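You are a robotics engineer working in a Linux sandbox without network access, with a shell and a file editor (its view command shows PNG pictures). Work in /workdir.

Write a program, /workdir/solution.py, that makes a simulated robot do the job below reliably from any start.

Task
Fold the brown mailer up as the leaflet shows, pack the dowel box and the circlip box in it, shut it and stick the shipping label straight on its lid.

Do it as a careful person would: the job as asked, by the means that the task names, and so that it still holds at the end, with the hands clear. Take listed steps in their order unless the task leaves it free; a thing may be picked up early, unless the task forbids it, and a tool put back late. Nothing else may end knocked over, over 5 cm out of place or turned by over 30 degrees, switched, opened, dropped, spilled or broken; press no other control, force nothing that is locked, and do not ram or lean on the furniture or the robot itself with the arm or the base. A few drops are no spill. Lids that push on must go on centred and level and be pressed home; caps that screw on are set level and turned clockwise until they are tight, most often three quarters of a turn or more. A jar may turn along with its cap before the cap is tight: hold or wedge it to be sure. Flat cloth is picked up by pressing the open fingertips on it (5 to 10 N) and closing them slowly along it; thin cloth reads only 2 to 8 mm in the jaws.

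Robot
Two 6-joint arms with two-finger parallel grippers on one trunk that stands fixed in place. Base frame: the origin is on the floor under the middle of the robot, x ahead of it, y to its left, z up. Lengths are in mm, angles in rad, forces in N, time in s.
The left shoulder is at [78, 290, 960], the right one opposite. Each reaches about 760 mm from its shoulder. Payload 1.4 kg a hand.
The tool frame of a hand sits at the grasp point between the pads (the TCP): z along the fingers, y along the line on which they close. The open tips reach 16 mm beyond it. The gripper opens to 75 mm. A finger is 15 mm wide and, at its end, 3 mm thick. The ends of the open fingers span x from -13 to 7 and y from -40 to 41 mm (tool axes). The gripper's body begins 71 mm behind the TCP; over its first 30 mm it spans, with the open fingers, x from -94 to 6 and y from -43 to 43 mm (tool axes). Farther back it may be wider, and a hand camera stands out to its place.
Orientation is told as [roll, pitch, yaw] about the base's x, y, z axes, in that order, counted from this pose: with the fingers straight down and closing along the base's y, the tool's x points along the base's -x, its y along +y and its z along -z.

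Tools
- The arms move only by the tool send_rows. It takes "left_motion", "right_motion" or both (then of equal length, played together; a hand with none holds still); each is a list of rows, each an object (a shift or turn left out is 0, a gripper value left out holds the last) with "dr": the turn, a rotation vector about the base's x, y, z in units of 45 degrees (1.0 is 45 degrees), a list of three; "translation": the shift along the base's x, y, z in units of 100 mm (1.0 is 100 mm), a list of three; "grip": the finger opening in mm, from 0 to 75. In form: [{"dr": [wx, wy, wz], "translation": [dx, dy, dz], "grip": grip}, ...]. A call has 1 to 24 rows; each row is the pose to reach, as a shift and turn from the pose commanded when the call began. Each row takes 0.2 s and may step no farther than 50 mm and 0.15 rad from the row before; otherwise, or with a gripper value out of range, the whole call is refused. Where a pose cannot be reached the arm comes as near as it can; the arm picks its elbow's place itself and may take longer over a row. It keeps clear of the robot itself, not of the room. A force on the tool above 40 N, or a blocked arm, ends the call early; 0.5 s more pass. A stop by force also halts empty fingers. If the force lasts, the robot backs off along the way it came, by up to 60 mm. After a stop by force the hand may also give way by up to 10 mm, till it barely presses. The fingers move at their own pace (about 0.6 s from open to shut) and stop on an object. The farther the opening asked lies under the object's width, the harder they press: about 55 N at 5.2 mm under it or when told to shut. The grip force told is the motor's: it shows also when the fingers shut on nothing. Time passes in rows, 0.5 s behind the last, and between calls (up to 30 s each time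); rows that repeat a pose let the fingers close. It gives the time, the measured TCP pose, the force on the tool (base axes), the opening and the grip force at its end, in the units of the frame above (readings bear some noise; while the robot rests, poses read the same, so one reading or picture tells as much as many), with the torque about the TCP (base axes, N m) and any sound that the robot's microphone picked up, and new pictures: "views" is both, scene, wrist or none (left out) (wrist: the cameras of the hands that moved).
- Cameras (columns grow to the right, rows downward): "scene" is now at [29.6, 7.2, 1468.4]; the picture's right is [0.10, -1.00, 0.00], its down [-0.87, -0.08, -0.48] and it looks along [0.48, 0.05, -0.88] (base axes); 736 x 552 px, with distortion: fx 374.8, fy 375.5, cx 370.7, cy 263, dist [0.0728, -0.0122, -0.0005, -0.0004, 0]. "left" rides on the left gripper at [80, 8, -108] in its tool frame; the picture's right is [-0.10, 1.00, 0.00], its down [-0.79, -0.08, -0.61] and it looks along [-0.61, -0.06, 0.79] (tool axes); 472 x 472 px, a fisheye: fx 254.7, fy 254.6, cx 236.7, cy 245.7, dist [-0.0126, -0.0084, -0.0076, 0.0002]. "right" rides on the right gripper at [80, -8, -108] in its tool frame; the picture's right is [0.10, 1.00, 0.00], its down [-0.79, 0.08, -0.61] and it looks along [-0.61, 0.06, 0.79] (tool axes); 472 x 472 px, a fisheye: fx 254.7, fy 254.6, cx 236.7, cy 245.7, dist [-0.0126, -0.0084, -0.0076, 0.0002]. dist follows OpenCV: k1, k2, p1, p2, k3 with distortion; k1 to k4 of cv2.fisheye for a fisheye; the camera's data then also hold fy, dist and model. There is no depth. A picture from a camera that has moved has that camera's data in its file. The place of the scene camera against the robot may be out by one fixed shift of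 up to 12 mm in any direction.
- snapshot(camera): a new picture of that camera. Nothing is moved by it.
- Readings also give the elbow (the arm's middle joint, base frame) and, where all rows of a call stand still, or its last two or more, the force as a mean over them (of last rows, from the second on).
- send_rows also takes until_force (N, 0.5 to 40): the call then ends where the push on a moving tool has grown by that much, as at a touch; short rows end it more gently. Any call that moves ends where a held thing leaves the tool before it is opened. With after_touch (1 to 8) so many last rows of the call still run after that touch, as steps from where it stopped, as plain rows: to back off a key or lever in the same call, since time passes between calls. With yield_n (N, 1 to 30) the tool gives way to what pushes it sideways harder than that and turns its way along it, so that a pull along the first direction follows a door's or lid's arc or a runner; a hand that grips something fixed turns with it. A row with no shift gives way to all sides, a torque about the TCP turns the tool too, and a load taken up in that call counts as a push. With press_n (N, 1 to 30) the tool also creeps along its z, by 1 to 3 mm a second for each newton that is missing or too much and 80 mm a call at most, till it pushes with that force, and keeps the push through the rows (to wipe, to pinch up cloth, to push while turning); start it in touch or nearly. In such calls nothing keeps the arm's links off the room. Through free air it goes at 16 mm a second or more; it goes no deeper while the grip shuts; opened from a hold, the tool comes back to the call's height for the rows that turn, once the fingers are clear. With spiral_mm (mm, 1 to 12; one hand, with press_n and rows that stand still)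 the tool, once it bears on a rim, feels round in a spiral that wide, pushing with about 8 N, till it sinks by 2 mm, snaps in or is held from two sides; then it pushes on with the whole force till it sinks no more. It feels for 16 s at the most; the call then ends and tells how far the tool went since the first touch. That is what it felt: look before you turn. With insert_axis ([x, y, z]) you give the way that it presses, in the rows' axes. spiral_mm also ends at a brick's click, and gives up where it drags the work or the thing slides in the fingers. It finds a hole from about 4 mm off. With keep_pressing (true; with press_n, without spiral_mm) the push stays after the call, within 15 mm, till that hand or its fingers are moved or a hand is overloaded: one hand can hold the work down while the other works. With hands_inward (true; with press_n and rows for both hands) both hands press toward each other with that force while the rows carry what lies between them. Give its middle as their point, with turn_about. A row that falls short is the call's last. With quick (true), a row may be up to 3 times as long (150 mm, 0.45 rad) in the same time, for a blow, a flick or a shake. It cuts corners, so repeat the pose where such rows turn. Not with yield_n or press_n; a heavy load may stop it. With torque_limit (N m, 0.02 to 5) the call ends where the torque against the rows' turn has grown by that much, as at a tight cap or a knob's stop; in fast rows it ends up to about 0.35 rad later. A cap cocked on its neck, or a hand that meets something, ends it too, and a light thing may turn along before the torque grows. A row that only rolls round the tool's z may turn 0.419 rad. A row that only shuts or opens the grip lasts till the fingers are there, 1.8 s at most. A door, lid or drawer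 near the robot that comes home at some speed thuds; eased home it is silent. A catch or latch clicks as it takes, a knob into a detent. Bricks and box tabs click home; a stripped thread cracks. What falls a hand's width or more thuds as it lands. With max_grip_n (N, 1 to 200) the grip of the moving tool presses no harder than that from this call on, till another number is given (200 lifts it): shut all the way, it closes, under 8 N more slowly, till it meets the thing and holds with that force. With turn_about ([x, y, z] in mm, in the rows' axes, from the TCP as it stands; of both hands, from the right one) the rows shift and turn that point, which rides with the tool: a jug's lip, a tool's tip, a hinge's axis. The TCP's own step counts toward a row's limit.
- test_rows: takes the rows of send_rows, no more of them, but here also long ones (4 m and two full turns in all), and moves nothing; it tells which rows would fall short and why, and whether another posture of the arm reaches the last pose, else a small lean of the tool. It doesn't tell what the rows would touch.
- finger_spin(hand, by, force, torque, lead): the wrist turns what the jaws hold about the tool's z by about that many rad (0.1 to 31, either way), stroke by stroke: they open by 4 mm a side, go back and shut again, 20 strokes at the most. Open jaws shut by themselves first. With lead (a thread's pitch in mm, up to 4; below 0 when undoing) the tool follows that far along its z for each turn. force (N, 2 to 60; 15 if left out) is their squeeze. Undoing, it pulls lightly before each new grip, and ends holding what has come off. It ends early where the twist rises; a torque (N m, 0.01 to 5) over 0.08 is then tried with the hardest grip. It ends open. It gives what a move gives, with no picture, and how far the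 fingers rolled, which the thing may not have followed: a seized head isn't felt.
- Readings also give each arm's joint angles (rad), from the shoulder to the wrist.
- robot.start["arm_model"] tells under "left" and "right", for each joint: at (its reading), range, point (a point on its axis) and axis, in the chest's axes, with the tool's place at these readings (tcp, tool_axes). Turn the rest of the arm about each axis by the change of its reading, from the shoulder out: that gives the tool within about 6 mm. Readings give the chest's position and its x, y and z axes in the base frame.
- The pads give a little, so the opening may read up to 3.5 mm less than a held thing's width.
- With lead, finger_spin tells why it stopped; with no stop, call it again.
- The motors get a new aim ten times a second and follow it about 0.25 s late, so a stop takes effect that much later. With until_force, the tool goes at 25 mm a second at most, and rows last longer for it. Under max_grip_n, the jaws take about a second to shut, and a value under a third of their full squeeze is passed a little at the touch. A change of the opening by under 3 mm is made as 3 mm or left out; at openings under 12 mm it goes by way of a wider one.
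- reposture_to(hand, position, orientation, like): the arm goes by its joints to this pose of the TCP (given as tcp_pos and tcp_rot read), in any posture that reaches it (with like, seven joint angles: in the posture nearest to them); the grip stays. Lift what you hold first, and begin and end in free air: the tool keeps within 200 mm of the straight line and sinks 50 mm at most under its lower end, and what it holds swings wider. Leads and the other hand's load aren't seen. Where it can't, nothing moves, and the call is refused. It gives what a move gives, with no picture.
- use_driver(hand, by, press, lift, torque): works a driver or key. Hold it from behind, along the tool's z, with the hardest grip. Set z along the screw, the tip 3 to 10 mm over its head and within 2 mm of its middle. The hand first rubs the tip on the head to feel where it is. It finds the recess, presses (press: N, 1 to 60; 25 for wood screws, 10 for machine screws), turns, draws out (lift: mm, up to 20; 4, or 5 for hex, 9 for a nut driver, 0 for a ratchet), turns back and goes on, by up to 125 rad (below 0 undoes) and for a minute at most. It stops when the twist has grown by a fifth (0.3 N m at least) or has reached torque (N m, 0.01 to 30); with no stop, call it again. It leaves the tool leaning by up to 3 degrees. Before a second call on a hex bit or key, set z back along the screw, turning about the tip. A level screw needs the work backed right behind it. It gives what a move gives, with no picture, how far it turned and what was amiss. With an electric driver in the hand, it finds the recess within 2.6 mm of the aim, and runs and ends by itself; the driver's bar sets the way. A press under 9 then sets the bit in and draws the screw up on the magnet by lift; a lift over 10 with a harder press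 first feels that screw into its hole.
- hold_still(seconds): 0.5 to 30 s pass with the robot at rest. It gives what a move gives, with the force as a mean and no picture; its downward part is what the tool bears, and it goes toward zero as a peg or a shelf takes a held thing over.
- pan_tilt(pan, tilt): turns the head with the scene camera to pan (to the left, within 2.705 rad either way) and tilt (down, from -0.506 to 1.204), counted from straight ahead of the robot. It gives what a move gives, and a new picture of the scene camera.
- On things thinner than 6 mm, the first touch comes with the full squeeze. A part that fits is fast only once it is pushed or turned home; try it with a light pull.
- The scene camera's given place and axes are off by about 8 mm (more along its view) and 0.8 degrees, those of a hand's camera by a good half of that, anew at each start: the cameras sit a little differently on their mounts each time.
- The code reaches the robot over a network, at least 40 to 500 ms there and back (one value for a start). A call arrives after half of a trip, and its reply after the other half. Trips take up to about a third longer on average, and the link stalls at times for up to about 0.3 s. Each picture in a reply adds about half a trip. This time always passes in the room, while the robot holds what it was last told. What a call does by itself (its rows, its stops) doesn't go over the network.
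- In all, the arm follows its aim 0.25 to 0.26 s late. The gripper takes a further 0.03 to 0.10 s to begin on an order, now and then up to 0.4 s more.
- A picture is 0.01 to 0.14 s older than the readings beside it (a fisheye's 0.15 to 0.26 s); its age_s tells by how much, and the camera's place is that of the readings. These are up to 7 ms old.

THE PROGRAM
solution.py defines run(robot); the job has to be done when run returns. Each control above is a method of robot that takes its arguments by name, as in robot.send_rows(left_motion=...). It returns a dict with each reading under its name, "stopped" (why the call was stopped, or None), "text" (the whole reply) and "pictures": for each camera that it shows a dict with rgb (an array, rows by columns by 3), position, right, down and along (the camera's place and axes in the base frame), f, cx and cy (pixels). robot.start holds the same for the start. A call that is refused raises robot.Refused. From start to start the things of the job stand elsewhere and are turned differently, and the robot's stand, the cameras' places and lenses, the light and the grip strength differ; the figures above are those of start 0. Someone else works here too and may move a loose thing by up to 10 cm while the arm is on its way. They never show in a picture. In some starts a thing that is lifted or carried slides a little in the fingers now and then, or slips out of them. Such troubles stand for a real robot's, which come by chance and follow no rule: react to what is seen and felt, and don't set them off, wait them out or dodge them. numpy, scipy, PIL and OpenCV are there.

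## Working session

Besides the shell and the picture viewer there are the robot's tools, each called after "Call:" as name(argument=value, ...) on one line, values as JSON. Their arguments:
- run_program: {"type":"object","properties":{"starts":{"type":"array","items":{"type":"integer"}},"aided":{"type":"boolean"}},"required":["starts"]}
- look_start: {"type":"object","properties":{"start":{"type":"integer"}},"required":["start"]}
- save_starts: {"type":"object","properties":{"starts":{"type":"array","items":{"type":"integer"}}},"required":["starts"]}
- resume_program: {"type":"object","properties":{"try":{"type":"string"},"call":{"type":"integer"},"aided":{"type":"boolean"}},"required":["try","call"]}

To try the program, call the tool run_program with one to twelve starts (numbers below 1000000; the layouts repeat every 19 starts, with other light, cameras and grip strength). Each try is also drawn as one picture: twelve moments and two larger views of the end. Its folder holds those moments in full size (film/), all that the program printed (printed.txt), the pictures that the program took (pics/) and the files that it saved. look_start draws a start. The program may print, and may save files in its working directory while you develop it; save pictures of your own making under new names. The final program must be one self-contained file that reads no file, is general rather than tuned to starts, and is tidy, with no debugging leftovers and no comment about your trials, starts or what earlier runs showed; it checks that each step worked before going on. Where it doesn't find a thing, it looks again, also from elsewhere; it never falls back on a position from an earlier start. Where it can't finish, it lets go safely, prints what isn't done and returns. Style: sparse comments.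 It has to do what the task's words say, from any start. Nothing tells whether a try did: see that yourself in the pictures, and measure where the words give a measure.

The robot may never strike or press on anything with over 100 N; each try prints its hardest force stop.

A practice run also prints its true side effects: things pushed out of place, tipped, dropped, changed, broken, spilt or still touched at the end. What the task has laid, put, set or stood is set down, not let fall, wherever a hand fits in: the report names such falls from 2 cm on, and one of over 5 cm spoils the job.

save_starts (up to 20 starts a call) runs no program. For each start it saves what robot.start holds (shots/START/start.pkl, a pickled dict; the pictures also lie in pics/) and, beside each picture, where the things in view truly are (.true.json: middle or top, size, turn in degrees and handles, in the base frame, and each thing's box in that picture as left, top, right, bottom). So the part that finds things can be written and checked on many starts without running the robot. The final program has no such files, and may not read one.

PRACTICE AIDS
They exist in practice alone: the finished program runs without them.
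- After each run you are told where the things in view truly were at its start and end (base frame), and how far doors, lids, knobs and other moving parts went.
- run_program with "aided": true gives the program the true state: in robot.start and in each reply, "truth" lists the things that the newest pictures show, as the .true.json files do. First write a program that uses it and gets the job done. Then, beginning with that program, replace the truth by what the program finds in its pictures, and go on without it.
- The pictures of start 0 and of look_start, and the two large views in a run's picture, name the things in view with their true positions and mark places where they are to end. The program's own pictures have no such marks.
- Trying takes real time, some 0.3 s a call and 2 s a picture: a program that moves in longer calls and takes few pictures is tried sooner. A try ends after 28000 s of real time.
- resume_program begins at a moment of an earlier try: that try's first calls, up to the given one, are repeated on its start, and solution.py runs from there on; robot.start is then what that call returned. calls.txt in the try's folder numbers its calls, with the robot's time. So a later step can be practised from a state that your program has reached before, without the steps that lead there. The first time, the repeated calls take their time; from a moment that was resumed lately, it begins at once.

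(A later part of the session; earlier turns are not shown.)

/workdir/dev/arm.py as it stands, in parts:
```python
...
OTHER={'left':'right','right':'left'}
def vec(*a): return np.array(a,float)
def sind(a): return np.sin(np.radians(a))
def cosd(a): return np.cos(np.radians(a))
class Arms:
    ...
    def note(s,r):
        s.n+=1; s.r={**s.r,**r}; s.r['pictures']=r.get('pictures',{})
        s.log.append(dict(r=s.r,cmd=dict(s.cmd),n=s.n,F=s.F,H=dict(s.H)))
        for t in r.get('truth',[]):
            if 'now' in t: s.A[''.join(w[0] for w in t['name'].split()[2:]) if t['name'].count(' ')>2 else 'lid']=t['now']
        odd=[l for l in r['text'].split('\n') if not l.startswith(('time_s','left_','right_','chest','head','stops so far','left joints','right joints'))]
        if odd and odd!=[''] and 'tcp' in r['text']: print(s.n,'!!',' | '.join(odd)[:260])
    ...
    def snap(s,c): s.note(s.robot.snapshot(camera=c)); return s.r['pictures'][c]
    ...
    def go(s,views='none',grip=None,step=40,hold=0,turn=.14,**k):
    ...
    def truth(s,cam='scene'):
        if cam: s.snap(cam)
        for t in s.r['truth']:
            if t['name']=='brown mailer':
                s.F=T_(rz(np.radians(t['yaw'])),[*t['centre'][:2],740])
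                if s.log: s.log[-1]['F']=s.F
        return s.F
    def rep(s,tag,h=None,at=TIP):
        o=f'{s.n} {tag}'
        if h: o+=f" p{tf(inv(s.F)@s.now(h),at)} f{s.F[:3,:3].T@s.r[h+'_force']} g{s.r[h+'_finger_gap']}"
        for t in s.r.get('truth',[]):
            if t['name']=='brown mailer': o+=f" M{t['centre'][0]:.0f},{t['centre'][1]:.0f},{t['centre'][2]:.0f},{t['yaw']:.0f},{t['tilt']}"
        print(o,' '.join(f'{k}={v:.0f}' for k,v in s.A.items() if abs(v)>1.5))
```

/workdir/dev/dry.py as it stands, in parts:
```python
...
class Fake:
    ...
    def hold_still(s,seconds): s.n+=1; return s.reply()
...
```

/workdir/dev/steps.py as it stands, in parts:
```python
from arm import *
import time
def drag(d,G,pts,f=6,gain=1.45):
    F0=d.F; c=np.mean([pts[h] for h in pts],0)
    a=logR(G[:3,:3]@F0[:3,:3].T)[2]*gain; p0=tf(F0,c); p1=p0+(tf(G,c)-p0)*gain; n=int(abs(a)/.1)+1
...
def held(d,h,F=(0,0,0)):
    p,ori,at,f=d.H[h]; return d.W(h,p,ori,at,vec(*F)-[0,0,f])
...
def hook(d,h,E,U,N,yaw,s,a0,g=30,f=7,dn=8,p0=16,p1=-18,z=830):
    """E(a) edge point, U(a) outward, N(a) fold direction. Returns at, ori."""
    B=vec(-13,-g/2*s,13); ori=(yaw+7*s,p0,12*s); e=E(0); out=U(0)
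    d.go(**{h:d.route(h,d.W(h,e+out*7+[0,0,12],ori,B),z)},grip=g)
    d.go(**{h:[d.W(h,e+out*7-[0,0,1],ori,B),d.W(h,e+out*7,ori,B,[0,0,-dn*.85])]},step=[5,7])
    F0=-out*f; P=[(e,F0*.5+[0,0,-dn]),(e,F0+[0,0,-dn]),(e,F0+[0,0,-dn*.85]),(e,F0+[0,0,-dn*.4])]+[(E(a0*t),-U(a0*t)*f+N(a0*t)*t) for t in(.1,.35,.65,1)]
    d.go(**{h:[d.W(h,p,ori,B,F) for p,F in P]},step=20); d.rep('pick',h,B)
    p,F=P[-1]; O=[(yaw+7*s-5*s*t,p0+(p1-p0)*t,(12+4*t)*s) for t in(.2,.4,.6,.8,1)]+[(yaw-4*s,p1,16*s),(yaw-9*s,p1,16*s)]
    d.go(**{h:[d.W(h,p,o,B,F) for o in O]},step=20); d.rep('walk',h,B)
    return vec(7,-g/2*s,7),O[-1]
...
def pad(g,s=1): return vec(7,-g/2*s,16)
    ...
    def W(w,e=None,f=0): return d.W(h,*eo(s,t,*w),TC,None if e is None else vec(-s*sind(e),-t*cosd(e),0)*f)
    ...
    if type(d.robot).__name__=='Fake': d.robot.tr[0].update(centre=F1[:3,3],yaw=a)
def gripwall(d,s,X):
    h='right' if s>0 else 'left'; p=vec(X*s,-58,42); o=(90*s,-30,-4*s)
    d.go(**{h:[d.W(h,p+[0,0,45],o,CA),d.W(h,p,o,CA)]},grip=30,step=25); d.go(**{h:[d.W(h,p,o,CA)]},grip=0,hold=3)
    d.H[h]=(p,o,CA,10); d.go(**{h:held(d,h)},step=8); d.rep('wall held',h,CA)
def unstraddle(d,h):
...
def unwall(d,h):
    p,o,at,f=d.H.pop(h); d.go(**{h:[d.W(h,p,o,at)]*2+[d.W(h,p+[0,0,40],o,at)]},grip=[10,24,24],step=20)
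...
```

Call:
resume_program(try="046_start0", call=37, aided=true)

```text
start 0: the program ran to its end; ended at 191 s after 40 calls; force stops 0; side effects: mb mailer front is still touched; picture: runs/049_start0/film.png
truly, at the start (base frame, mm): brown mailer middle [323.0, 43.0, 741.0], turned -91.0 degrees; dowel box middle [564.0, -256.0, 748.0], turned -102.0 degrees; brown mailer inside top [327.0, 42.0, 743.0], turned -91.0 degrees; circlip box middle [464.0, -216.0, 749.0], turned -3.0 degrees; shipping label middle [511.0, 326.0, 815.0], turned -60.0 degrees; brown mailer left outer wall middle [325.0, 162.0, 741.0], turned to -0.0 degrees (shut 90.0, open 0.0); brown mailer left wall top middle [326.0, 195.0, 741.0], turned to 0.0 degrees (shut 90.0, open 0.0); brown mailer left front ear middle [242.0, 153.0, 741.0], turned to -0.0 degrees (shut 90.0, open 0.0); brown mailer left inner wall middle [326.0, 229.0, 741.0], turned to 0.0 degrees (shut 90.0, open 0.0); brown mailer left back ear middle [408.0, 150.0, 741.0], turned to 0.0 degrees (shut 90.0, open 0.0); brown mailer front wall middle [239.0, 44.0, 741.0], turned to 0.0 degrees (shut 90.0, open 0.0); brown mailer back wall middle [408.0, 41.0, 741.0], turned to -0.0 degrees (shut 90.0, open 0.0); brown mailer left lid wing middle [493.0, 139.0, 741.0], turned to 0.0 degrees (shut 90.0, open 0.0); brown mailer lid middle [491.0, 40.0, 741.0], turned to -0.0 degrees (shut 90.0, open 0.0); brown mailer right front ear middle [238.0, -65.0, 741.0], turned to -0.0 degrees (shut 90.0, open 0.0); brown mailer right outer wall middle [321.0, -76.0, 741.0], turned to -0.0 degrees (shut 90.0, open 0.0)
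truly, at the end (base frame, mm): brown mailer middle [379.0, 23.0, 741.0], turned -92.0 degrees; dowel box middle [564.0, -256.0, 748.0], turned -102.0 degrees; brown mailer inside top [383.0, 23.0, 743.0], turned -92.0 degrees; shipping label middle [511.0, 326.0, 815.0], turned -60.0 degrees; brown mailer front wall middle [322.0, 25.0, 772.0], turned to 85.6 degrees (shut 90.0, open 0.0); brown mailer right front ear middle [342.0, -68.0, 772.0], turned to 71.6 degrees (shut 90.0, open 0.0); brown mailer left front ear middle [348.0, 117.0, 772.0], turned to 72.0 degrees (shut 90.0, open 0.0); brown mailer left back ear middle [420.0, 119.0, 774.0], turned to 59.2 degrees (shut 90.0, open 0.0); brown mailer left wall top middle [383.0, 176.0, 742.0], turned to 0.3 degrees (shut 90.0, open 0.0); brown mailer left outer wall middle [382.0, 142.0, 742.0], turned to 0.1 degrees (shut 90.0, open 0.0); brown mailer left inner wall middle [384.0, 210.0, 742.0], turned to -0.0 degrees (shut 90.0, open 0.0); brown mailer left lid wing middle [478.0, 120.0, 843.0], turned to -0.7 degrees (shut 90.0, open 0.0); brown mailer right back ear middle [414.0, -74.0, 774.0], turned to 61.1 degrees (shut 90.0, open 0.0); brown mailer right outer wall middle [375.0, -95.0, 742.0], turned to 0.1 degrees (shut 90.0, open 0.0); brown mailer back wall middle [437.0, 22.0, 772.0], turned to 80.8 degrees (shut 90.0, open 0.0); brown mailer right wall top middle [374.0, -129.0, 742.0], turned to 0.2 degrees (shut 90.0, open 0.0)
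truly, parts that move: brown mailer left outer wall turns from 90 (shut) to 0 (open) degrees: -0 at the start, -0 to 0.1 on the way, 0.1 at the end; brown mailer left wall top turns from 90 (shut) to 0 (open) degrees: 0 at the start, 0 to 0.3 on the way, 0.3 at the end; brown mailer left front ear turns from 90 (shut) to 0 (open) degrees: -0 at the start, -12.9 to 126.3 on the way, 72 at the end; brown mailer left inner wall turns from 90 (shut) to 0 (open) degrees: 0 at the start, 0 to 0 on the way, -0 at the end; brown mailer left back ear turns from 90 (shut) to 0 (open) degrees: 0 at the start, -13.1 to 105.5 on the way, 59.2 at the end; brown mailer front wall turns from 90 (shut) to 0 (open) degrees: 0 at the start, 0 to 86.5 on the way, 85.6 at the end; brown mailer back wall turns from 90 (shut) to 0 (open) degrees: -0 at the start, -0 to 88.1 on the way, 80.8 at the end; brown mailer left lid wing turns from 90 (shut) to 0 (open) degrees: 0 at the start, -0.8 to 0.1 on the way, -0.7 at the end
77,26,742,-90,0 fw=86 lfe=-13 bw=80 lbe=-13 rfe=72 lid=-30 rbe=-13
49 hold 1.5 p[-38.7  -1.2   0.1] f[-0.7 -0.1 20.7] g57.6 M377,26,741,-90,0 fw=84 lfe=-13 bw=80 lbe=-13 rfe=72 lid=-30 rbe=-13
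50 before p[129.5  84.8  32.5] f[ 1.  -1.5  0.7] g0.0 M377,26,741,-90,0 fw=84 lfe=-13 bw=80 lbe=-13 rfe=72 lid=-30 rbe=-13
51 ear 50 p[120.2  47.1  24.1] f[ 1.3 -0.4  1.1] g0.0 M377,26,741,-90,0 fw=84 lfe=-13 bw=88 lbe=-13 rfe=72 lid=-30 rbe=25
52 ear 100 p[93.9 26.4 13.2] f[ 0.9 -0.6  0.7] g0.0 M377,26,741,-90,0 fw=84 lfe=-13 bw=88 lbe=-13 rfe=72 lid=-30 rbe=89
53 ear end p[77.1 21.2 11.7] f[1.5 0.7 0.4] g0.0 M377,26,741,-90,0 fw=84 lfe=-13 bw=81 lbe=-13 rfe=72 lid=-30 rbe=108
54 dwell p[77.5 20.5 11.2] f[ 1.  -0.1  0.2] g0.0 M377,26,741,-90,0 fw=84 lfe=-13 bw=81 lbe=-13 rfe=72 lid=-30 rbe=108
55 left M377,26,741,-90,0 fw=84 lfe=-13 bw=81 lbe=-13 rfe=72 lid=-30 rbe=61
60 hold 4.6 p[39.2 -1.2  0.1] f[ 1.2  1.9 17.5] g57.6 M377,26,741,-90,0 fw=84 lfe=-13 bw=81 lbe=-13 rfe=72 lid=-30 rbe=61
61 before p[-129.2   84.6   32.2] f[-0.8 -1.   1. ] g0.0 M377,26,741,-90,0 fw=84 lfe=-13 bw=81 lbe=-13 rfe=72 lid=-30 rbe=61
62 ear 50 p[-121.1   46.3   23.2] f[-2.6 -0.3  2.8] g0.0 M377,26,741,-90,0 fw=84 lfe=-13 bw=88 lbe=25 rfe=72 lid=-30 rbe=61
63 ear 100 p[-93.9  26.8  13.9] f[-1.3  0.4 -0.3] g0.0 M377,26,741,-90,0 fw=84 lfe=-13 bw=88 lbe=90 rfe=72 lid=-30 rbe=61
64 ear end p[-79.4  19.6  10.6] f[-1.5  1.4  0.3] g0.0 M377,26,741,-90,0 fw=84 lfe=-13 bw=82 lbe=105 rfe=72 lid=-30 rbe=61
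65 dwell p[-79.2  19.   10.5] f[-1.2 -0.6 -0.2] g0.0 M377,26,741,-90,0 fw=84 lfe=-13 bw=82 lbe=106 rfe=72 lid=-30 rbe=61
66 left M377,26,741,-90,0 fw=84 lfe=-13 bw=82 lbe=59 rfe=72 lid=-30 rbe=61
70 wall held p[ 35.2 -57.2  43.1] f[-0.6  0.1 10.4] g2.4 M378,24,742,-92,0 fw=86 lfe=-13 bw=81 lbe=59 rfe=72 lid=-29 rbe=61
71 before p[-123.1  -83.4   16.7] f[-0.2  1.3  0.7] g0.0 M378,24,741,-92,0 fw=86 lfe=-13 bw=81 lbe=59 rfe=72 lid=-29 rbe=61
72 ear 50 p[-119.5  -39.7   15.5] f[-0.8 -2.4  0.8] g0.0 M379,24,741,-92,0 fw=86 lfe=48 bw=81 lbe=59 rfe=72 lid=-29 rbe=61
73 ear 100 p[-91.4 -24.3  13.4] f[-0.4 -1.  -0.9] g0.0 M379,23,741,-92,0 fw=86 lfe=94 bw=81 lbe=59 rfe=72 lid=-29 rbe=61
74 ear end p[-68.  -26.3  13.5] f[-0.9  0.5  0. ] g0.0 M379,23,741,-92,0 fw=86 lfe=126 bw=81 lbe=59 rfe=72 lid=-29 rbe=61
75 dwell p[-68.  -26.3  13.5] f[-1.4  0.7 -0.1] g0.0 M379,23,741,-92,0 fw=86 lfe=126 bw=81 lbe=59 rfe=72 lid=-29 rbe=61
76 left M379,23,741,-92,0 fw=86 lfe=72 bw=81 lbe=59 rfe=72 lid=-29 rbe=61
real 133
```

```bash
cd /workdir; cat >> dev/steps.py <<'E'
def raise_side(d,s):
    h='right' if s>0 else 'left'; o=OTHER[h]; g=30; Y=0
    U=lambda a:vec(s*cosd(a),0,sind(a)); N=lambda a:vec(-s*sind(a),0,cosd(a)); E=lambda a,r=127.5:vec(88*s,Y,0)+U(a)*r
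    d.go(**{o:held(d,o,(2*s,0,0))})
    at,ori=hook(d,h,E,U,N,0,s,8.5,f=6,z=850)
    for aa in((13,18,24,32,42),(54,66,78,88,96)):
        d.go(**{h:[d.W(h,E(a)-[0,0,np.clip((a-30)*.25,0,12)],(-9*s*(1-t),-18-4*t,(16-6*t)*s),at,-U(a)*np.interp(a,(10,25,50,80),(5,3,2,0))+N(a)*1.5) for a in aa for t in [np.clip((a-28)/42,0,1)]]},step=20,hold=1); d.rep('up',h,at)
    d.go(**{o:held(d,o)}); d.note(d.robot.hold_still(seconds=2)); d.rep('dwell',h,at); d.snap('scene')
    d.go(**{h:[d.W(h,E(a,r),(0,-22,12*s),at) for a,r in((80,118),(60,120),(48,135),(45,160))]},step=25); d.rep('let go',h,at)
E
cat > solution.py <<'E'
import sys; sys.path.insert(0,'/workdir/dev')
from steps import *
@wrap
def run(d):
    d.truth(None); unwall(d,'right'); gripwall(d,1,52,-38,15); d.truth(None)
    raise_side(d,-1)
E
python3 - <<'E'
s=open('/workdir/dev/steps.py').read()
s=s.replace("def gripwall(d,s,X):","def gripwall(d,s,X,pit=-30,f=10):").replace("o=(90*s,-30,-4*s)","o=(90*s,pit,-4*s)").replace("d.H[h]=(p,o,CA,10); d.go(**{h:held(d,h)},step=8); d.rep('wall held'","d.H[h]=(p,o,CA,f); d.go(**{h:held(d,h)},step=8); d.rep('wall held'")
open('/workdir/dev/steps.py','w').write(s)
E
python3 dev/dry.py 049 76
```

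```text
restored 0.0 76 /workdir/runs/049_start0/cmd.pkl
real 6
dry ok 92 calls 25 s
```

Call:
resume_program(try="049_start0", call=76, aided=true)

```text
start 0: the program ran to its end; ended at 226 s after 16 calls; force stops 0; side effects: mb mailer front is still touched; picture: runs/050_start0/film.png
truly, at the start (base frame, mm): brown mailer middle [323.0, 43.0, 741.0], turned -91.0 degrees; dowel box middle [564.0, -256.0, 748.0], turned -102.0 degrees; brown mailer inside top [327.0, 42.0, 743.0], turned -91.0 degrees; circlip box middle [464.0, -216.0, 749.0], turned -3.0 degrees; shipping label middle [511.0, 326.0, 815.0], turned -60.0 degrees; brown mailer left outer wall middle [325.0, 162.0, 741.0], turned to -0.0 degrees (shut 90.0, open 0.0); brown mailer left wall top middle [326.0, 195.0, 741.0], turned to 0.0 degrees (shut 90.0, open 0.0); brown mailer left front ear middle [242.0, 153.0, 741.0], turned to -0.0 degrees (shut 90.0, open 0.0); brown mailer left inner wall middle [326.0, 229.0, 741.0], turned to 0.0 degrees (shut 90.0, open 0.0); brown mailer left back ear middle [408.0, 150.0, 741.0], turned to 0.0 degrees (shut 90.0, open 0.0); brown mailer front wall middle [239.0, 44.0, 741.0], turned to 0.0 degrees (shut 90.0, open 0.0); brown mailer back wall middle [408.0, 41.0, 741.0], turned to -0.0 degrees (shut 90.0, open 0.0); brown mailer left lid wing middle [493.0, 139.0, 741.0], turned to 0.0 degrees (shut 90.0, open 0.0); brown mailer lid middle [491.0, 40.0, 741.0], turned to -0.0 degrees (shut 90.0, open 0.0); brown mailer right front ear middle [238.0, -65.0, 741.0], turned to -0.0 degrees (shut 90.0, open 0.0); brown mailer right outer wall middle [321.0, -76.0, 741.0], turned to -0.0 degrees (shut 90.0, open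 0.0)
truly, at the end (base frame, mm): brown mailer middle [381.0, 18.0, 742.0], turned -95.0 degrees; dowel box middle [564.0, -256.0, 748.0], turned -102.0 degrees; brown mailer inside top [385.0, 18.0, 743.0], turned -95.0 degrees; circlip box middle [464.0, -216.0, 749.0], turned -3.0 degrees; shipping label middle [511.0, 326.0, 815.0], turned -60.0 degrees; brown mailer right front ear middle [339.0, -71.0, 772.0], turned to 71.5 degrees (shut 90.0, open 0.0); brown mailer front wall middle [325.0, 23.0, 772.0], turned to 85.7 degrees (shut 90.0, open 0.0); brown mailer right outer wall middle [371.0, -100.0, 742.0], turned to 0.2 degrees (shut 90.0, open 0.0); brown mailer right back ear middle [411.0, -81.0, 774.0], turned to 61.1 degrees (shut 90.0, open 0.0); brown mailer left inner wall middle [397.0, 204.0, 743.0], turned to 0.9 degrees (shut 90.0, open 0.0); brown mailer left wall top middle [394.0, 170.0, 742.0], turned to 0.8 degrees (shut 90.0, open 0.0); brown mailer right wall top middle [368.0, -134.0, 742.0], turned to 0.2 degrees (shut 90.0, open 0.0); brown mailer back wall middle [440.0, 13.0, 772.0], turned to 79.4 degrees (shut 90.0, open 0.0); brown mailer left back ear middle [428.0, 112.0, 774.0], turned to 59.1 degrees (shut 90.0, open 0.0); brown mailer left front ear middle [355.0, 113.0, 772.0], turned to 71.9 degrees (shut 90.0, open 0.0); brown mailer left lid wing middle [488.0, 109.0, 842.0], turned to -0.7 degrees (shut 90.0, open 0.0)
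truly, parts that move: brown mailer left outer wall turns from 90 (shut) to 0 (open) degrees: -0 at the start, -0 to 3.2 on the way, 0.1 at the end; brown mailer left wall top turns from 90 (shut) to 0 (open) degrees: 0 at the start, 0 to 2.6 on the way, 0.8 at the end; brown mailer left front ear turns from 90 (shut) to 0 (open) degrees: -0 at the start, -12.9 to 126.3 on the way, 71.9 at the end; brown mailer left inner wall turns from 90 (shut) to 0 (open) degrees: 0 at the start, 0 to 2.3 on the way, 0.9 at the end; brown mailer left back ear turns from 90 (shut) to 0 (open) degrees: 0 at the start, -13.1 to 105.5 on the way, 59.1 at the end; brown mailer front wall turns from 90 (shut) to 0 (open) degrees: 0 at the start, 0 to 86.5 on the way, 85.7 at the end; brown mailer back wall turns from 90 (shut) to 0 (open) degrees: -0 at the start, -0 to 88.1 on the way, 79.4 at the end; brown mailer left lid wing turns from 90 (shut) to 0 (open) degrees: 0 at the start, -0.8 to 0.1 on the way, -0.7 at the end
restored 0.0 76 /workdir/runs/049_start0/cmd.pkl
80 wall held p[ 53.9 -58.5  41.9] f[ 2.5 -1.5 17.3] g2.4 M380,19,742,-94,0 fw=86 lfe=72 lbe=59 rfe=72 rbe=61 bw=79
85 pick p[-210.5    0.9   15.6] f[-4.5 -0.1 -0.5] g30.5 M380,18,742,-95,0 fw=86 lfe=72 lbe=59 lwt=3 rfe=72 low=3 liw=2 rbe=61 bw=79
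86 walk p[-186.4   -2.2   21.6] f[ 0.5  0.9 -0.5] g30.0 M381,18,742,-95,0 fw=86 lfe=72 lbe=59 rfe=72 rbe=61 bw=79
87 up p[-170.6   -3.2   80. ] f[0.6 0.6 0.2] g30.0 M381,18,742,-95,0 fw=86 lfe=72 lbe=59 rfe=72 rbe=61 bw=79
88 up p[-67.1  -0.3 116.1] f[-0.1 -0.2  0.1] g30.0 M381,18,742,-95,0 fw=86 lfe=72 lbe=59 rfe=72 rbe=61 bw=79 lid=-29
90 dwell p[-67.1  -0.3 116.1] f[ 0.7 -0.3 -0.7] g30.0 M381,18,742,-95,0 fw=86 lfe=72 lbe=59 rfe=72 rbe=61 bw=79 lid=-29
92 let go p[-200.9   -1.7  110.6] f[ 1.4 -0.6 -0.3] g30.0 M381,18,742,-95,0 fw=86 lfe=72 lbe=59 rfe=72 rbe=61 bw=79 lid=-29
real 61
```

```bash
cd /workdir; sed -i 's/g=30; Y=0/g=30; Y=8/; s/8.5,f=6,z=850/8.5,f=7,z=850/' dev/steps.py
python3 - <<'E'
s=open('/workdir/dev/steps.py').read()
s=s.replace("for p,F in P]},step=20); d.rep('pick',h,B)","for p,F in P]},step=20,views=V); d.rep('pick',h,B)").replace("for o in O]},step=20); d.rep('walk',h,B)","for o in O]},step=20,views=V); d.rep('walk',h,B)").replace("import time\n","import time\nV='wrist'\n")
open('/workdir/dev/steps.py','w').write(s)
E
cat > solution.py <<'E'
import sys; sys.path.insert(0,'/workdir/dev')
from steps import *
@wrap
def run(d):
    d.truth(None)
    raise_side(d,-1)
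E
```

```text
(no output)
```

Call:
resume_program(try="050_start0", call=80, aided=true)

```text
start 0: the program ran to its end; ended at 227 s after 12 calls; force stops 0; side effects: mb mailer front is still touched; picture: runs/051_start0/film.png
truly, at the start (base frame, mm): brown mailer middle [323.0, 43.0, 741.0], turned -91.0 degrees; dowel box middle [564.0, -256.0, 748.0], turned -102.0 degrees; brown mailer inside top [327.0, 42.0, 743.0], turned -91.0 degrees; circlip box middle [464.0, -216.0, 749.0], turned -3.0 degrees; shipping label middle [511.0, 326.0, 815.0], turned -60.0 degrees; brown mailer left outer wall middle [325.0, 162.0, 741.0], turned to -0.0 degrees (shut 90.0, open 0.0); brown mailer left wall top middle [326.0, 195.0, 741.0], turned to 0.0 degrees (shut 90.0, open 0.0); brown mailer left front ear middle [242.0, 153.0, 741.0], turned to -0.0 degrees (shut 90.0, open 0.0); brown mailer left inner wall middle [326.0, 229.0, 741.0], turned to 0.0 degrees (shut 90.0, open 0.0); brown mailer left back ear middle [408.0, 150.0, 741.0], turned to 0.0 degrees (shut 90.0, open 0.0); brown mailer front wall middle [239.0, 44.0, 741.0], turned to 0.0 degrees (shut 90.0, open 0.0); brown mailer back wall middle [408.0, 41.0, 741.0], turned to -0.0 degrees (shut 90.0, open 0.0); brown mailer left lid wing middle [493.0, 139.0, 741.0], turned to 0.0 degrees (shut 90.0, open 0.0); brown mailer lid middle [491.0, 40.0, 741.0], turned to -0.0 degrees (shut 90.0, open 0.0); brown mailer right front ear middle [238.0, -65.0, 741.0], turned to -0.0 degrees (shut 90.0, open 0.0); brown mailer right outer wall middle [321.0, -76.0, 741.0], turned to -0.0 degrees (shut 90.0, open 0.0)
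truly, at the end (base frame, mm): brown mailer middle [384.0, 15.0, 742.0], turned -97.0 degrees; dowel box middle [564.0, -256.0, 748.0], turned -102.0 degrees; brown mailer inside top [388.0, 15.0, 743.0], turned -97.0 degrees; circlip box middle [464.0, -216.0, 749.0], turned -3.0 degrees; shipping label middle [511.0, 326.0, 815.0], turned -60.0 degrees; brown mailer right front ear middle [339.0, -72.0, 772.0], turned to 71.5 degrees (shut 90.0, open 0.0); brown mailer front wall middle [328.0, 22.0, 772.0], turned to 85.7 degrees (shut 90.0, open 0.0); brown mailer left inner wall middle [407.0, 197.0, 761.0], turned to -1.3 degrees (shut 90.0, open 0.0); brown mailer right outer wall middle [369.0, -103.0, 742.0], turned to 0.2 degrees (shut 90.0, open 0.0); brown mailer right back ear middle [411.0, -85.0, 774.0], turned to 61.1 degrees (shut 90.0, open 0.0); brown mailer left wall top middle [403.0, 167.0, 747.0], turned to 21.5 degrees (shut 90.0, open 0.0); brown mailer right wall top middle [365.0, -136.0, 742.0], turned to 0.2 degrees (shut 90.0, open 0.0); brown mailer back wall middle [444.0, 8.0, 772.0], turned to 78.4 degrees (shut 90.0, open 0.0); brown mailer left back ear middle [436.0, 107.0, 774.0], turned to 59.3 degrees (shut 90.0, open 0.0); brown mailer left front ear middle [362.0, 111.0, 772.0], turned to 72.0 degrees (shut 90.0, open 0.0); brown mailer left outer wall middle [399.0, 133.0, 744.0], turned to 3.8 degrees (shut 90.0, open 0.0)
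truly, parts that move: brown mailer left outer wall turns from 90 (shut) to 0 (open) degrees: -0 at the start, -0 to 18.6 on the way, 3.8 at the end; brown mailer left wall top turns from 90 (shut) to 0 (open) degrees: 0 at the start, 0 to 21.5 on the way, 21.5 at the end; brown mailer left front ear turns from 90 (shut) to 0 (open) degrees: -0 at the start, -0 to 72 on the way, 72 at the end; brown mailer left inner wall turns from 90 (shut) to 0 (open) degrees: 0 at the start, -1.3 to 14.5 on the way, -1.3 at the end; brown mailer left back ear turns from 90 (shut) to 0 (open) degrees: 0 at the start, 0 to 59.3 on the way, 59.3 at the end; brown mailer front wall turns from 90 (shut) to 0 (open) degrees: 0 at the start, 0 to 85.9 on the way, 85.7 at the end; brown mailer back wall turns from 90 (shut) to 0 (open) degrees: -0 at the start, -0 to 80.8 on the way, 78.4 at the end; brown mailer left lid wing turns from 90 (shut) to 0 (open) degrees: 0 at the start, -0.7 to 0 on the way, -0.7 at the end
restored 0.0 80 /workdir/runs/050_start0/cmd.pkl
85 pick p[-210.2    9.7   15.3] f[-5.   0.4  0.4] g30.5 M381,18,742,-95,0 rfe=72 fw=86 lfe=72 lwt=3 low=3 lbe=59 liw=2 rbe=61 bw=79
86 walk p[-212.5    9.    18.1] f[-7.8  1.1  1.7] g30.7 M381,18,742,-95,0 rfe=72 fw=86 lfe=72 lwt=4 lbe=59 liw=4 rbe=61 bw=79
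87 up p[-184.2   -1.1   76.1] f[-1.9 -1.6 -0.2] g30.2 M384,15,741,-97,0 rfe=72 fw=86 lfe=72 lwt=19 low=19 lbe=59 liw=14 rbe=61 bw=79
88 up p[-66.4   8.4 117.1] f[ 0.  -0.7  0.3] g30.0 M384,15,742,-97,0 rfe=72 fw=86 lfe=72 lwt=19 low=4 lbe=59 liw=14 rbe=61 bw=78 lid=-29
90 dwell p[-66.4   8.4 117.1] f[-0.9 -1.   0.1] g30.0 M384,15,742,-97,0 rfe=72 fw=86 lfe=72 lwt=19 low=4 lbe=59 liw=14 rbe=61 bw=78 lid=-29
92 let go p[-200.8    6.3  109.6] f[ 0.9 -0.8 -0.7] g30.0 M384,15,742,-97,0 rfe=72 fw=86 lfe=72 lwt=22 low=4 lbe=59 rbe=61 bw=78 lid=-29
real 51
```

```bash
cd /workdir; python3 - <<'E'
s=open('/workdir/dev/steps.py').read()
i=s.index('def raise_side(')
s=s[:i]+'''def raise_side(d,s):
    h='right' if s>0 else 'left'; o=OTHER[h]; g=36; Y=8
    U=lambda a:vec(s*cosd(a),0,sind(a)); N=lambda a:vec(-s*sind(a),0,cosd(a)); E=lambda a,r=127.5:vec(88*s,Y,0)+U(a)*r
    d.go(**{o:held(d,o,(2*s,0,0))})
    hook(d,h,E,U,N,0,s,8.5,g=g,f=6,z=850); at=pad(g,s)
    P=lambda X,z,t,f:d.W(h,(X*s,-10*t,z),(-9*s*(1-t),-18-4*t,(18-6*t)*s),at,(-f*s,0,f*.2))
    d.go(**{h:[P(209,15,0,4),P(203,23,.1,3),P(194,34,.2,2.5),P(180,49,.4,2)]},step=10,hold=1); d.rep('up',h,at)
    d.go(**{h:[P(160,67,.6,2),P(135,82,.8,2),P(110,91,1,2),P(88,93,1,2.5),P(82,93,1,2.5)]},step=16,hold=1); d.rep('up',h,at)
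    d.go(**{o:held(d,o)}); d.note(d.robot.hold_still(seconds=2)); d.rep('dwell',h,at); d.snap('scene')
    d.go(**{h:[P(110,91,1,0),P(140,85,1,0),P(172,80,1,0),P(195,110,1,0)]},step=25); d.rep('let go',h,at)
'''
s=s.replace("V='wrist'","V='none'")
open('/workdir/dev/steps.py','w').write(s)
E
python3 dev/dry.py 050 80
```

```text
restored 0.0 80 /workdir/runs/050_start0/cmd.pkl
real 6
dry ok 92 calls 20 s
```

Call:
resume_program(try="050_start0", call=80, aided=true)

```text
start 0: the program ran to its end; ended at 226 s after 12 calls; force stops 0; side effects: mb mailer front is still touched; picture: runs/052_start0/film.png
truly, at the start (base frame, mm): brown mailer middle [323.0, 43.0, 741.0], turned -91.0 degrees; dowel box middle [564.0, -256.0, 748.0], turned -102.0 degrees; brown mailer inside top [327.0, 42.0, 743.0], turned -91.0 degrees; circlip box middle [464.0, -216.0, 749.0], turned -3.0 degrees; shipping label middle [511.0, 326.0, 815.0], turned -60.0 degrees; brown mailer left outer wall middle [325.0, 162.0, 741.0], turned to -0.0 degrees (shut 90.0, open 0.0); brown mailer left wall top middle [326.0, 195.0, 741.0], turned to 0.0 degrees (shut 90.0, open 0.0); brown mailer left front ear middle [242.0, 153.0, 741.0], turned to -0.0 degrees (shut 90.0, open 0.0); brown mailer left inner wall middle [326.0, 229.0, 741.0], turned to 0.0 degrees (shut 90.0, open 0.0); brown mailer left back ear middle [408.0, 150.0, 741.0], turned to 0.0 degrees (shut 90.0, open 0.0); brown mailer front wall middle [239.0, 44.0, 741.0], turned to 0.0 degrees (shut 90.0, open 0.0); brown mailer back wall middle [408.0, 41.0, 741.0], turned to -0.0 degrees (shut 90.0, open 0.0); brown mailer left lid wing middle [493.0, 139.0, 741.0], turned to 0.0 degrees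 (shut 90.0, open 0.0); brown mailer lid middle [491.0, 40.0, 741.0], turned to -0.0 degrees (shut 90.0, open 0.0); brown mailer right front ear middle [238.0, -65.0, 741.0], turned to -0.0 degrees (shut 90.0, open 0.0); brown mailer right outer wall middle [321.0, -76.0, 741.0], turned to -0.0 degrees (shut 90.0, open 0.0)
truly, at the end (base frame, mm): brown mailer middle [382.0, 17.0, 742.0], turned -96.0 degrees; dowel box middle [564.0, -256.0, 748.0], turned -102.0 degrees; brown mailer inside top [386.0, 17.0, 743.0], turned -96.0 degrees; circlip box middle [464.0, -216.0, 749.0], turned -3.0 degrees; shipping label middle [511.0, 326.0, 815.0], turned -60.0 degrees; brown mailer right front ear middle [339.0, -72.0, 772.0], turned to 71.5 degrees (shut 90.0, open 0.0); brown mailer front wall middle [326.0, 23.0, 772.0], turned to 85.7 degrees (shut 90.0, open 0.0); brown mailer left inner wall middle [400.0, 193.0, 769.0], turned to 1.5 degrees (shut 90.0, open 0.0); brown mailer right outer wall middle [370.0, -102.0, 742.0], turned to 0.2 degrees (shut 90.0, open 0.0); brown mailer right back ear middle [411.0, -83.0, 774.0], turned to 61.1 degrees (shut 90.0, open 0.0); brown mailer left wall top middle [397.0, 168.0, 748.0], turned to 35.0 degrees (shut 90.0, open 0.0); brown mailer right wall top middle [367.0, -135.0, 742.0], turned to 0.2 degrees (shut 90.0, open 0.0); brown mailer left front ear middle [358.0, 112.0, 772.0], turned to 72.0 degrees (shut 90.0, open 0.0); brown mailer back wall middle [442.0, 11.0, 772.0], turned to 79.0 degrees (shut 90.0, open 0.0); brown mailer left back ear middle [431.0, 110.0, 774.0], turned to 59.2 degrees (shut 90.0, open 0.0); brown mailer left outer wall middle [394.0, 135.0, 744.0], turned to 3.8 degrees (shut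 90.0, open 0.0)
truly, parts that move: brown mailer left outer wall turns from 90 (shut) to 0 (open) degrees: -0 at the start, -0 to 4.6 on the way, 3.8 at the end; brown mailer left wall top turns from 90 (shut) to 0 (open) degrees: 0 at the start, 0 to 35 on the way, 35 at the end; brown mailer left front ear turns from 90 (shut) to 0 (open) degrees: -0 at the start, -0 to 72 on the way, 72 at the end; brown mailer left inner wall turns from 90 (shut) to 0 (open) degrees: 0 at the start, 0 to 15.7 on the way, 1.5 at the end; brown mailer left back ear turns from 90 (shut) to 0 (open) degrees: 0 at the start, 0 to 59.2 on the way, 59.2 at the end; brown mailer front wall turns from 90 (shut) to 0 (open) degrees: 0 at the start, 0 to 85.9 on the way, 85.7 at the end; brown mailer back wall turns from 90 (shut) to 0 (open) degrees: -0 at the start, -0 to 80.8 on the way, 79 at the end; brown mailer left lid wing turns from 90 (shut) to 0 (open) degrees: 0 at the start, -0.7 to 0 on the way, -0.7 at the end
restored 0.0 80 /workdir/runs/050_start0/cmd.pkl
85 pick p[-209.9   10.5   17.4] f[-4.8  1.8 -0.4] g36.5 M381,18,742,-95,0 rfe=72 fw=86 lfe=72 lwt=3 low=3 lbe=59 liw=3 rbe=61 bw=79
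86 walk p[-213.2   10.2   18.9] f[-5.3  1.5 -0.1] g36.5 M381,18,742,-95,0 rfe=72 fw=86 lfe=72 lwt=4 lbe=59 liw=4 rbe=61 bw=79
87 up p[-191.9   -4.    47.3] f[-3.5 -0.4  0.8] g36.2 M382,17,741,-96,0 rfe=72 fw=86 lfe=72 lwt=25 low=5 lbe=59 liw=16 rbe=61 bw=79
88 up p[-67.4  -7.2  98.2] f[-0.7 -1.4 -0.8] g36.0 M382,17,742,-96,0 rfe=72 fw=86 lfe=72 lwt=35 low=4 lbe=59 liw=16 rbe=61 bw=79 lid=-29
90 dwell p[-66.8  -6.7  99.1] f[ 0.3 -0.1  0.2] g36.0 M382,17,742,-96,0 rfe=72 fw=86 lfe=72 lwt=35 low=4 lbe=59 liw=16 rbe=61 bw=79 lid=-29
92 let go p[-195.2  -10.6  108.2] f[ 0.   1.  -0.5] g36.0 M382,17,742,-96,0 rfe=72 fw=86 lfe=72 lwt=35 low=4 lbe=59 rbe=61 bw=79 lid=-29
real 52
```

```bash
cd /workdir; python3 - <<'E'
s=open('/workdir/dev/steps.py').read()
i=s.index('def raise_side(')
s=s[:i]+'''def eul(R): return tuple(np.degrees(Rot.from_matrix(R).as_euler('ZYX')))
def so(roll,pit=-20): return eul(rx(np.radians(roll))@ry(np.radians(pit)))
def raise_side(d,s):
    h='right' if s>0 else 'left'; o=OTHER[h]; g=36; Y=8
    U=lambda a:vec(s*cosd(a),0,sind(a)); N=lambda a:vec(-s*sind(a),0,cosd(a)); E=lambda a,r=127.5:vec(88*s,Y,0)+U(a)*r
    d.go(**{o:held(d,o,(2*s,0,0))})
    hook(d,h,E,U,N,0,s,8.5,g=g,f=6,z=850); at=pad(g,s)
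    P=lambda X,z,r,f:d.W(h,(X*s,-10,z),so(r*s),at,(-f*s,0,f*.2))
    d.go(**{h:[P(209,13,22,5),P(205,17,30,4),P(198,22,35,3),P(188,27,35,3),P(178,30,35,3)]},step=10,hold=1); d.rep('curl',h,at)
    G=lambda a,b,F=None:d.W(h,vec(88*s,-10,1.5)+U(a)*61.5+U((a+b)/2)*6.5+U(b)*30,so((90-b)*s),CA,F)
    d.go(**{h:[G(8,55)]},grip=0,step=6,hold=3); d.rep('grip',h,CA)
    for aa in(((20,58),(35,64),(50,72)),((65,80),(80,88),(92,96))):
        d.go(**{h:[G(a,b,N(a)*3.5) for a,b in aa]},step=12,hold=1); d.rep('up',h,CA)
    d.go(**{o:held(d,o)}); d.note(d.robot.hold_still(seconds=2)); d.rep('dwell',h,CA); d.snap('scene')
'''
open('/workdir/dev/steps.py','w').write(s)
E
python3 dev/dry.py 050 80
```

```text
restored 0.0 80 /workdir/runs/050_start0/cmd.pkl
real 6
dry ok 93 calls 20 s
```

Call:
resume_program(try="050_start0", call=80, aided=true)

```text
start 0: the program ran to its end; ended at 229 s after 13 calls; force stops 0; side effects: mb mailer front is still touched; mb mailer left inner is still touched; picture: runs/053_start0/film.png
truly, at the start (base frame, mm): brown mailer middle [323.0, 43.0, 741.0], turned -91.0 degrees; dowel box middle [564.0, -256.0, 748.0], turned -102.0 degrees; brown mailer inside top [327.0, 42.0, 743.0], turned -91.0 degrees; circlip box middle [464.0, -216.0, 749.0], turned -3.0 degrees; shipping label middle [511.0, 326.0, 815.0], turned -60.0 degrees; brown mailer left outer wall middle [325.0, 162.0, 741.0], turned to -0.0 degrees (shut 90.0, open 0.0); brown mailer left wall top middle [326.0, 195.0, 741.0], turned to 0.0 degrees (shut 90.0, open 0.0); brown mailer left front ear middle [242.0, 153.0, 741.0], turned to -0.0 degrees (shut 90.0, open 0.0); brown mailer left inner wall middle [326.0, 229.0, 741.0], turned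 to 0.0 degrees (shut 90.0, open 0.0); brown mailer left back ear middle [408.0, 150.0, 741.0], turned to 0.0 degrees (shut 90.0, open 0.0); brown mailer front wall middle [239.0, 44.0, 741.0], turned to 0.0 degrees (shut 90.0, open 0.0); brown mailer back wall middle [408.0, 41.0, 741.0], turned to -0.0 degrees (shut 90.0, open 0.0); brown mailer left lid wing middle [493.0, 139.0, 741.0], turned to 0.0 degrees (shut 90.0, open 0.0); brown mailer lid middle [491.0, 40.0, 741.0], turned to -0.0 degrees (shut 90.0, open 0.0); brown mailer right front ear middle [238.0, -65.0, 741.0], turned to -0.0 degrees (shut 90.0, open 0.0); brown mailer right outer wall middle [321.0, -76.0, 741.0], turned to -0.0 degrees (shut 90.0, open 0.0)
truly, at the end (base frame, mm): brown mailer middle [382.0, 17.0, 742.0], turned -96.0 degrees; dowel box middle [564.0, -256.0, 748.0], turned -102.0 degrees; brown mailer inside top [386.0, 17.0, 743.0], turned -96.0 degrees; circlip box middle [464.0, -216.0, 749.0], turned -3.0 degrees; shipping label middle [511.0, 326.0, 815.0], turned -60.0 degrees; brown mailer left inner wall middle [391.0, 101.0, 839.0], turned to 0.1 degrees (shut 90.0, open 0.0); brown mailer left wall top middle [391.0, 104.0, 806.0], turned to 6.0 degrees (shut 90.0, open 0.0); brown mailer right front ear middle [340.0, -71.0, 772.0], turned to 71.5 degrees (shut 90.0, open 0.0); brown mailer front wall middle [326.0, 23.0, 772.0], turned to 85.7 degrees (shut 90.0, open 0.0); brown mailer left outer wall middle [391.0, 105.0, 772.0], turned to 90.4 degrees (shut 90.0, open 0.0); brown mailer left front ear middle [359.0, 105.0, 772.0], turned to 90.0 degrees (shut 90.0, open 0.0); brown mailer left back ear middle [435.0, 97.0, 778.0], turned to 90.1 degrees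 (shut 90.0, open 0.0); brown mailer right outer wall middle [370.0, -101.0, 742.0], turned to 0.2 degrees (shut 90.0, open 0.0); brown mailer right back ear middle [419.0, -83.0, 777.0], turned to 61.1 degrees (shut 90.0, open 0.0); brown mailer right wall top middle [367.0, -135.0, 742.0], turned to 0.2 degrees (shut 90.0, open 0.0); brown mailer left lid wing middle [513.0, 104.0, 828.0], turned to -0.7 degrees (shut 90.0, open 0.0)
truly, parts that move: brown mailer left outer wall turns from 90 (shut) to 0 (open) degrees: -0 at the start, -0 to 90.4 on the way, 90.4 at the end; brown mailer left wall top turns from 90 (shut) to 0 (open) degrees: 0 at the start, 0 to 25.9 on the way, 6 at the end; brown mailer left front ear turns from 90 (shut) to 0 (open) degrees: -0 at the start, -0 to 90 on the way, 90 at the end; brown mailer left inner wall turns from 90 (shut) to 0 (open) degrees: 0 at the start, 0 to 19.1 on the way, 0.1 at the end; brown mailer left back ear turns from 90 (shut) to 0 (open) degrees: 0 at the start, 0 to 90.1 on the way, 90.1 at the end; brown mailer front wall turns from 90 (shut) to 0 (open) degrees: 0 at the start, 0 to 85.9 on the way, 85.7 at the end; brown mailer back wall turns from 90 (shut) to 0 (open) degrees: -0 at the start, -0 to 80.8 on the way, 65.8 at the end; brown mailer left lid wing turns from 90 (shut) to 0 (open) degrees: 0 at the start, -0.7 to 0 on the way, -0.7 at the end
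restored 0.0 80 /workdir/runs/050_start0/cmd.pkl
85 pick p[-210.5    8.8   15.6] f[-5.3  0.2 -0.6] g36.5 M381,18,742,-95,0 rfe=72 fw=86 lfe=72 lwt=2 low=3 lbe=59 liw=2 rbe=61 bw=79
86 walk p[-212.6    7.9   17. ] f[-5.3  0.6  0.4] g36.5 M381,18,742,-95,0 rfe=72 fw=86 lfe=72 lwt=4 lbe=59 liw=3 rbe=61 bw=79
87 curl p[-183.3   -2.6   31.2] f[-3.7  0.4  0.7] g36.2 M382,17,741,-96,0 rfe=72 fw=86 lfe=72 lwt=17 low=8 lbe=59 liw=15 rbe=61 bw=79
88 grip p[-171.    -1.7   41.4] f[ 0.7 -0.1 -0.2] g2.2 M382,17,741,-96,0 rfe=72 fw=86 lfe=72 lwt=26 low=10 lbe=59 liw=19 rbe=61 bw=79
89 up p[-134.5   -2.1   87.1] f[-1.2 -0.6 -0.9] g2.2 M382,17,742,-96,0 rfe=72 fw=85 lfe=83 lwt=12 low=53 lbe=71 liw=6 rbe=61 bw=67
90 up p[-80.4  -4.9 101.1] f[-4.6 -2.5 -1.5] g2.2 M382,18,742,-96,0 rfe=72 fw=86 lfe=90 lwt=6 low=90 lbe=90 rbe=61 bw=66
92 dwell p[-80.4  -4.9 101.1] f[-3.4 -1.1 -2. ] g2.2 M382,17,742,-96,0 rfe=72 fw=86 lfe=90 lwt=6 low=90 lbe=90 rbe=61 bw=66
real 60
```

```bash
cd /workdir; cat >> dev/steps.py <<'E'
def roll_in(d,s):
    h='right' if s>0 else 'left'; o=OTHER[h]
    U=lambda a:vec(s*cosd(a),0,sind(a)); N=lambda a:vec(-s*sind(a),0,cosd(a))
    G=lambda a,b,F=None,r=30:d.W(h,vec(88*s,-10,1.5)+U(a)*61.5+U((a+b)/2)*6.5+U(b)*r,so((90-b)*s),CA,F)
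    d.go(**{h:[G(75,85),G(58,72)]},step=14); d.go(**{h:[G(58,72),G(58,72),G(58,72,r=80)]},grip=[10,30,30],step=20); d.rep('let go',h,CA)
    def I(X,z,r,g,F=None): return d.W(h,(X*s,-10,z),so(r*s),pad(g,-s),F)
    d.go(**{h:[I(185,128,25,62),I(182,80,25,62)]},grip=62,step=25); d.rep('behind',h,pad(62,-s))
    d.go(**{h:[I(X,z,25,62,N(b)*f) for X,z,b,f in((155,88,70,.5),(125,99,85,1),(95,104,105,1.5),(66,98,130,2.5))]},step=14,hold=1); d.rep('over',h,pad(62,-s))
    d.go(**{h:[I(50,84,20,60,N(155)*3),I(42,66,12,54,N(175)*3)]},grip=[60,54],step=8,hold=1); d.rep('flat',h,pad(54,-s))
    for pp in(((15,6),(30,2),(45,0)),((60,0),(75,0))):
        X=[80-43*cosd(p) for p,r in pp]
        d.go(**{h:[I(x,63-43*sind(p),r,91-x,(0,0,-2*cosd(p))) for x,(p,r) in zip(X,pp)]},grip=[91-x for x in X],step=7,hold=1); d.rep('down',h,CA)
    d.go(**{h:[d.W(h,(84.75*s,-10,17),so(0),CA)]},grip=0,step=4,hold=4); d.rep('squeezed',h,CA); d.snap('scene')
E
cat > solution.py <<'E'
import sys; sys.path.insert(0,'/workdir/dev')
from steps import *
@wrap
def run(d):
    d.truth(None)
    roll_in(d,-1)
E
python3 dev/dry.py 053 92
```

```text
restored 0.0 92 /workdir/runs/053_start0/cmd.pkl
real 2
dry ok 101 calls 15 s
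```

Call:
resume_program(try="053_start0", call=92, aided=true)

```text
start 0: the program ran to its end; ended at 247 s after 9 calls; force stops 0; side effects: mb mailer front is still touched; mb mailer left side is still touched; mb mailer left inner is still touched; picture: runs/054_start0/film.png
truly, at the start (base frame, mm): brown mailer middle [323.0, 43.0, 741.0], turned -91.0 degrees; dowel box middle [564.0, -256.0, 748.0], turned -102.0 degrees; brown mailer inside top [327.0, 42.0, 743.0], turned -91.0 degrees; circlip box middle [464.0, -216.0, 749.0], turned -3.0 degrees; shipping label middle [511.0, 326.0, 815.0], turned -60.0 degrees; brown mailer left outer wall middle [325.0, 162.0, 741.0], turned to -0.0 degrees (shut 90.0, open 0.0); brown mailer left wall top middle [326.0, 195.0, 741.0], turned to 0.0 degrees (shut 90.0, open 0.0); brown mailer left front ear middle [242.0, 153.0, 741.0], turned to -0.0 degrees (shut 90.0, open 0.0); brown mailer left inner wall middle [326.0, 229.0, 741.0], turned to 0.0 degrees (shut 90.0, open 0.0); brown mailer left back ear middle [408.0, 150.0, 741.0], turned to 0.0 degrees (shut 90.0, open 0.0); brown mailer front wall middle [239.0, 44.0, 741.0], turned to 0.0 degrees (shut 90.0, open 0.0); brown mailer back wall middle [408.0, 41.0, 741.0], turned to -0.0 degrees (shut 90.0, open 0.0); brown mailer left lid wing middle [493.0, 139.0, 741.0], turned to 0.0 degrees (shut 90.0, open 0.0); brown mailer lid middle [491.0, 40.0, 741.0], turned to -0.0 degrees (shut 90.0, open 0.0); brown mailer right front ear middle [238.0, -65.0, 741.0], turned to -0.0 degrees (shut 90.0, open 0.0); brown mailer right outer wall middle [321.0, -76.0, 741.0], turned to -0.0 degrees (shut 90.0, open 0.0)
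truly, at the end (base frame, mm): brown mailer middle [384.0, 17.0, 741.0], turned -96.0 degrees; dowel box middle [564.0, -256.0, 748.0], turned -102.0 degrees; brown mailer inside top [388.0, 17.0, 743.0], turned -96.0 degrees; circlip box middle [464.0, -216.0, 749.0], turned -3.0 degrees; brown mailer left wall top middle [393.0, 102.0, 805.0], turned to 42.2 degrees (shut 90.0, open 0.0); brown mailer left inner wall middle [392.0, 89.0, 780.0], turned to 116.3 degrees (shut 90.0, open 0.0); brown mailer left outer wall middle [393.0, 105.0, 772.0], turned to 90.2 degrees (shut 90.0, open 0.0); brown mailer left front ear middle [361.0, 105.0, 772.0], turned to 89.7 degrees (shut 90.0, open 0.0); brown mailer right front ear middle [340.0, -71.0, 772.0], turned to 71.5 degrees (shut 90.0, open 0.0); brown mailer left back ear middle [437.0, 96.0, 778.0], turned to 90.2 degrees (shut 90.0, open 0.0); brown mailer front wall middle [328.0, 23.0, 772.0], turned to 85.7 degrees (shut 90.0, open 0.0); brown mailer right outer wall middle [370.0, -101.0, 742.0], turned to 0.2 degrees (shut 90.0, open 0.0); brown mailer back wall middle [450.0, 10.0, 769.0], turned to 65.0 degrees (shut 90.0, open 0.0); brown mailer right back ear middle [420.0, -84.0, 777.0], turned to 61.1 degrees (shut 90.0, open 0.0); brown mailer right wall top middle [367.0, -135.0, 742.0], turned to 0.2 degrees (shut 90.0, open 0.0); brown mailer left lid wing middle [516.0, 102.0, 827.0], turned to -0.7 degrees (shut 90.0, open 0.0)
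truly, parts that move: brown mailer left outer wall turns from 90 (shut) to 0 (open) degrees: -0 at the start, -0 to 90.4 on the way, 90.2 at the end; brown mailer left wall top turns from 90 (shut) to 0 (open) degrees: 0 at the start, 0 to 60.4 on the way, 42.2 at the end; brown mailer left front ear turns from 90 (shut) to 0 (open) degrees: -0 at the start, -0 to 90 on the way, 89.7 at the end; brown mailer left inner wall turns from 90 (shut) to 0 (open) degrees: 0 at the start, 0 to 116.5 on the way, 116.3 at the end; brown mailer left back ear turns from 90 (shut) to 0 (open) degrees: 0 at the start, 0 to 96.6 on the way, 90.2 at the end; brown mailer front wall turns from 90 (shut) to 0 (open) degrees: 0 at the start, 0 to 85.9 on the way, 85.7 at the end; brown mailer back wall turns from 90 (shut) to 0 (open) degrees: -0 at the start, -0 to 80.8 on the way, 65 at the end; brown mailer left lid wing turns from 90 (shut) to 0 (open) degrees: 0 at the start, -0.7 to 0 on the way, -0.7 at the end
restored 0.0 92 /workdir/runs/053_start0/cmd.pkl
94 let go p[-149.   -10.8  134.2] f[-0.2  0.3 -1.2] g30.0 M383,17,741,-96,0 liw=7 lwt=11 rfe=72 fw=86 low=47 lfe=82 lbe=66 rbe=61 bw=66
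95 behind p[-182.6   -8.9   81.8] f[0.8 0.2 1.2] g62.2 M383,17,741,-96,0 liw=7 lwt=11 rfe=72 fw=86 low=47 lfe=82 lbe=66 rbe=61 bw=66
96 over p[-66.5 -12.   96.9] f[-1.5 -0.9  0.6] g61.9 M383,17,741,-96,0 liw=15 lwt=23 rfe=72 fw=86 low=90 lfe=90 lbe=91 rbe=61 bw=65
97 flat p[-49.1 -11.8  64.2] f[-2.2 -0.6  2. ] g52.8 M383,17,741,-96,0 liw=35 lwt=60 rfe=72 fw=86 low=90 lfe=90 lbe=97 rbe=61 bw=65
98 down p[-70.2  -8.7  37.8] f[-0.6 -1.5  4. ] g41.0 M383,17,741,-96,0 liw=78 lwt=54 rfe=72 fw=86 low=89 lfe=89 lbe=92 rbe=61 bw=65
99 down p[-78.   -8.1  37. ] f[-3.  -4.3 13.5] g24.0 M383,17,741,-96,0 liw=108 lwt=42 rfe=72 fw=86 low=90 lfe=89 lbe=90 rbe=61 bw=65
100 squeezed p[-81.   -7.3  37. ] f[-2.7 -4.7 12.4] g17.5 M384,17,741,-96,0 liw=116 lwt=42 rfe=72 fw=86 low=90 lfe=90 lbe=90 rbe=61 bw=65
real 38
```

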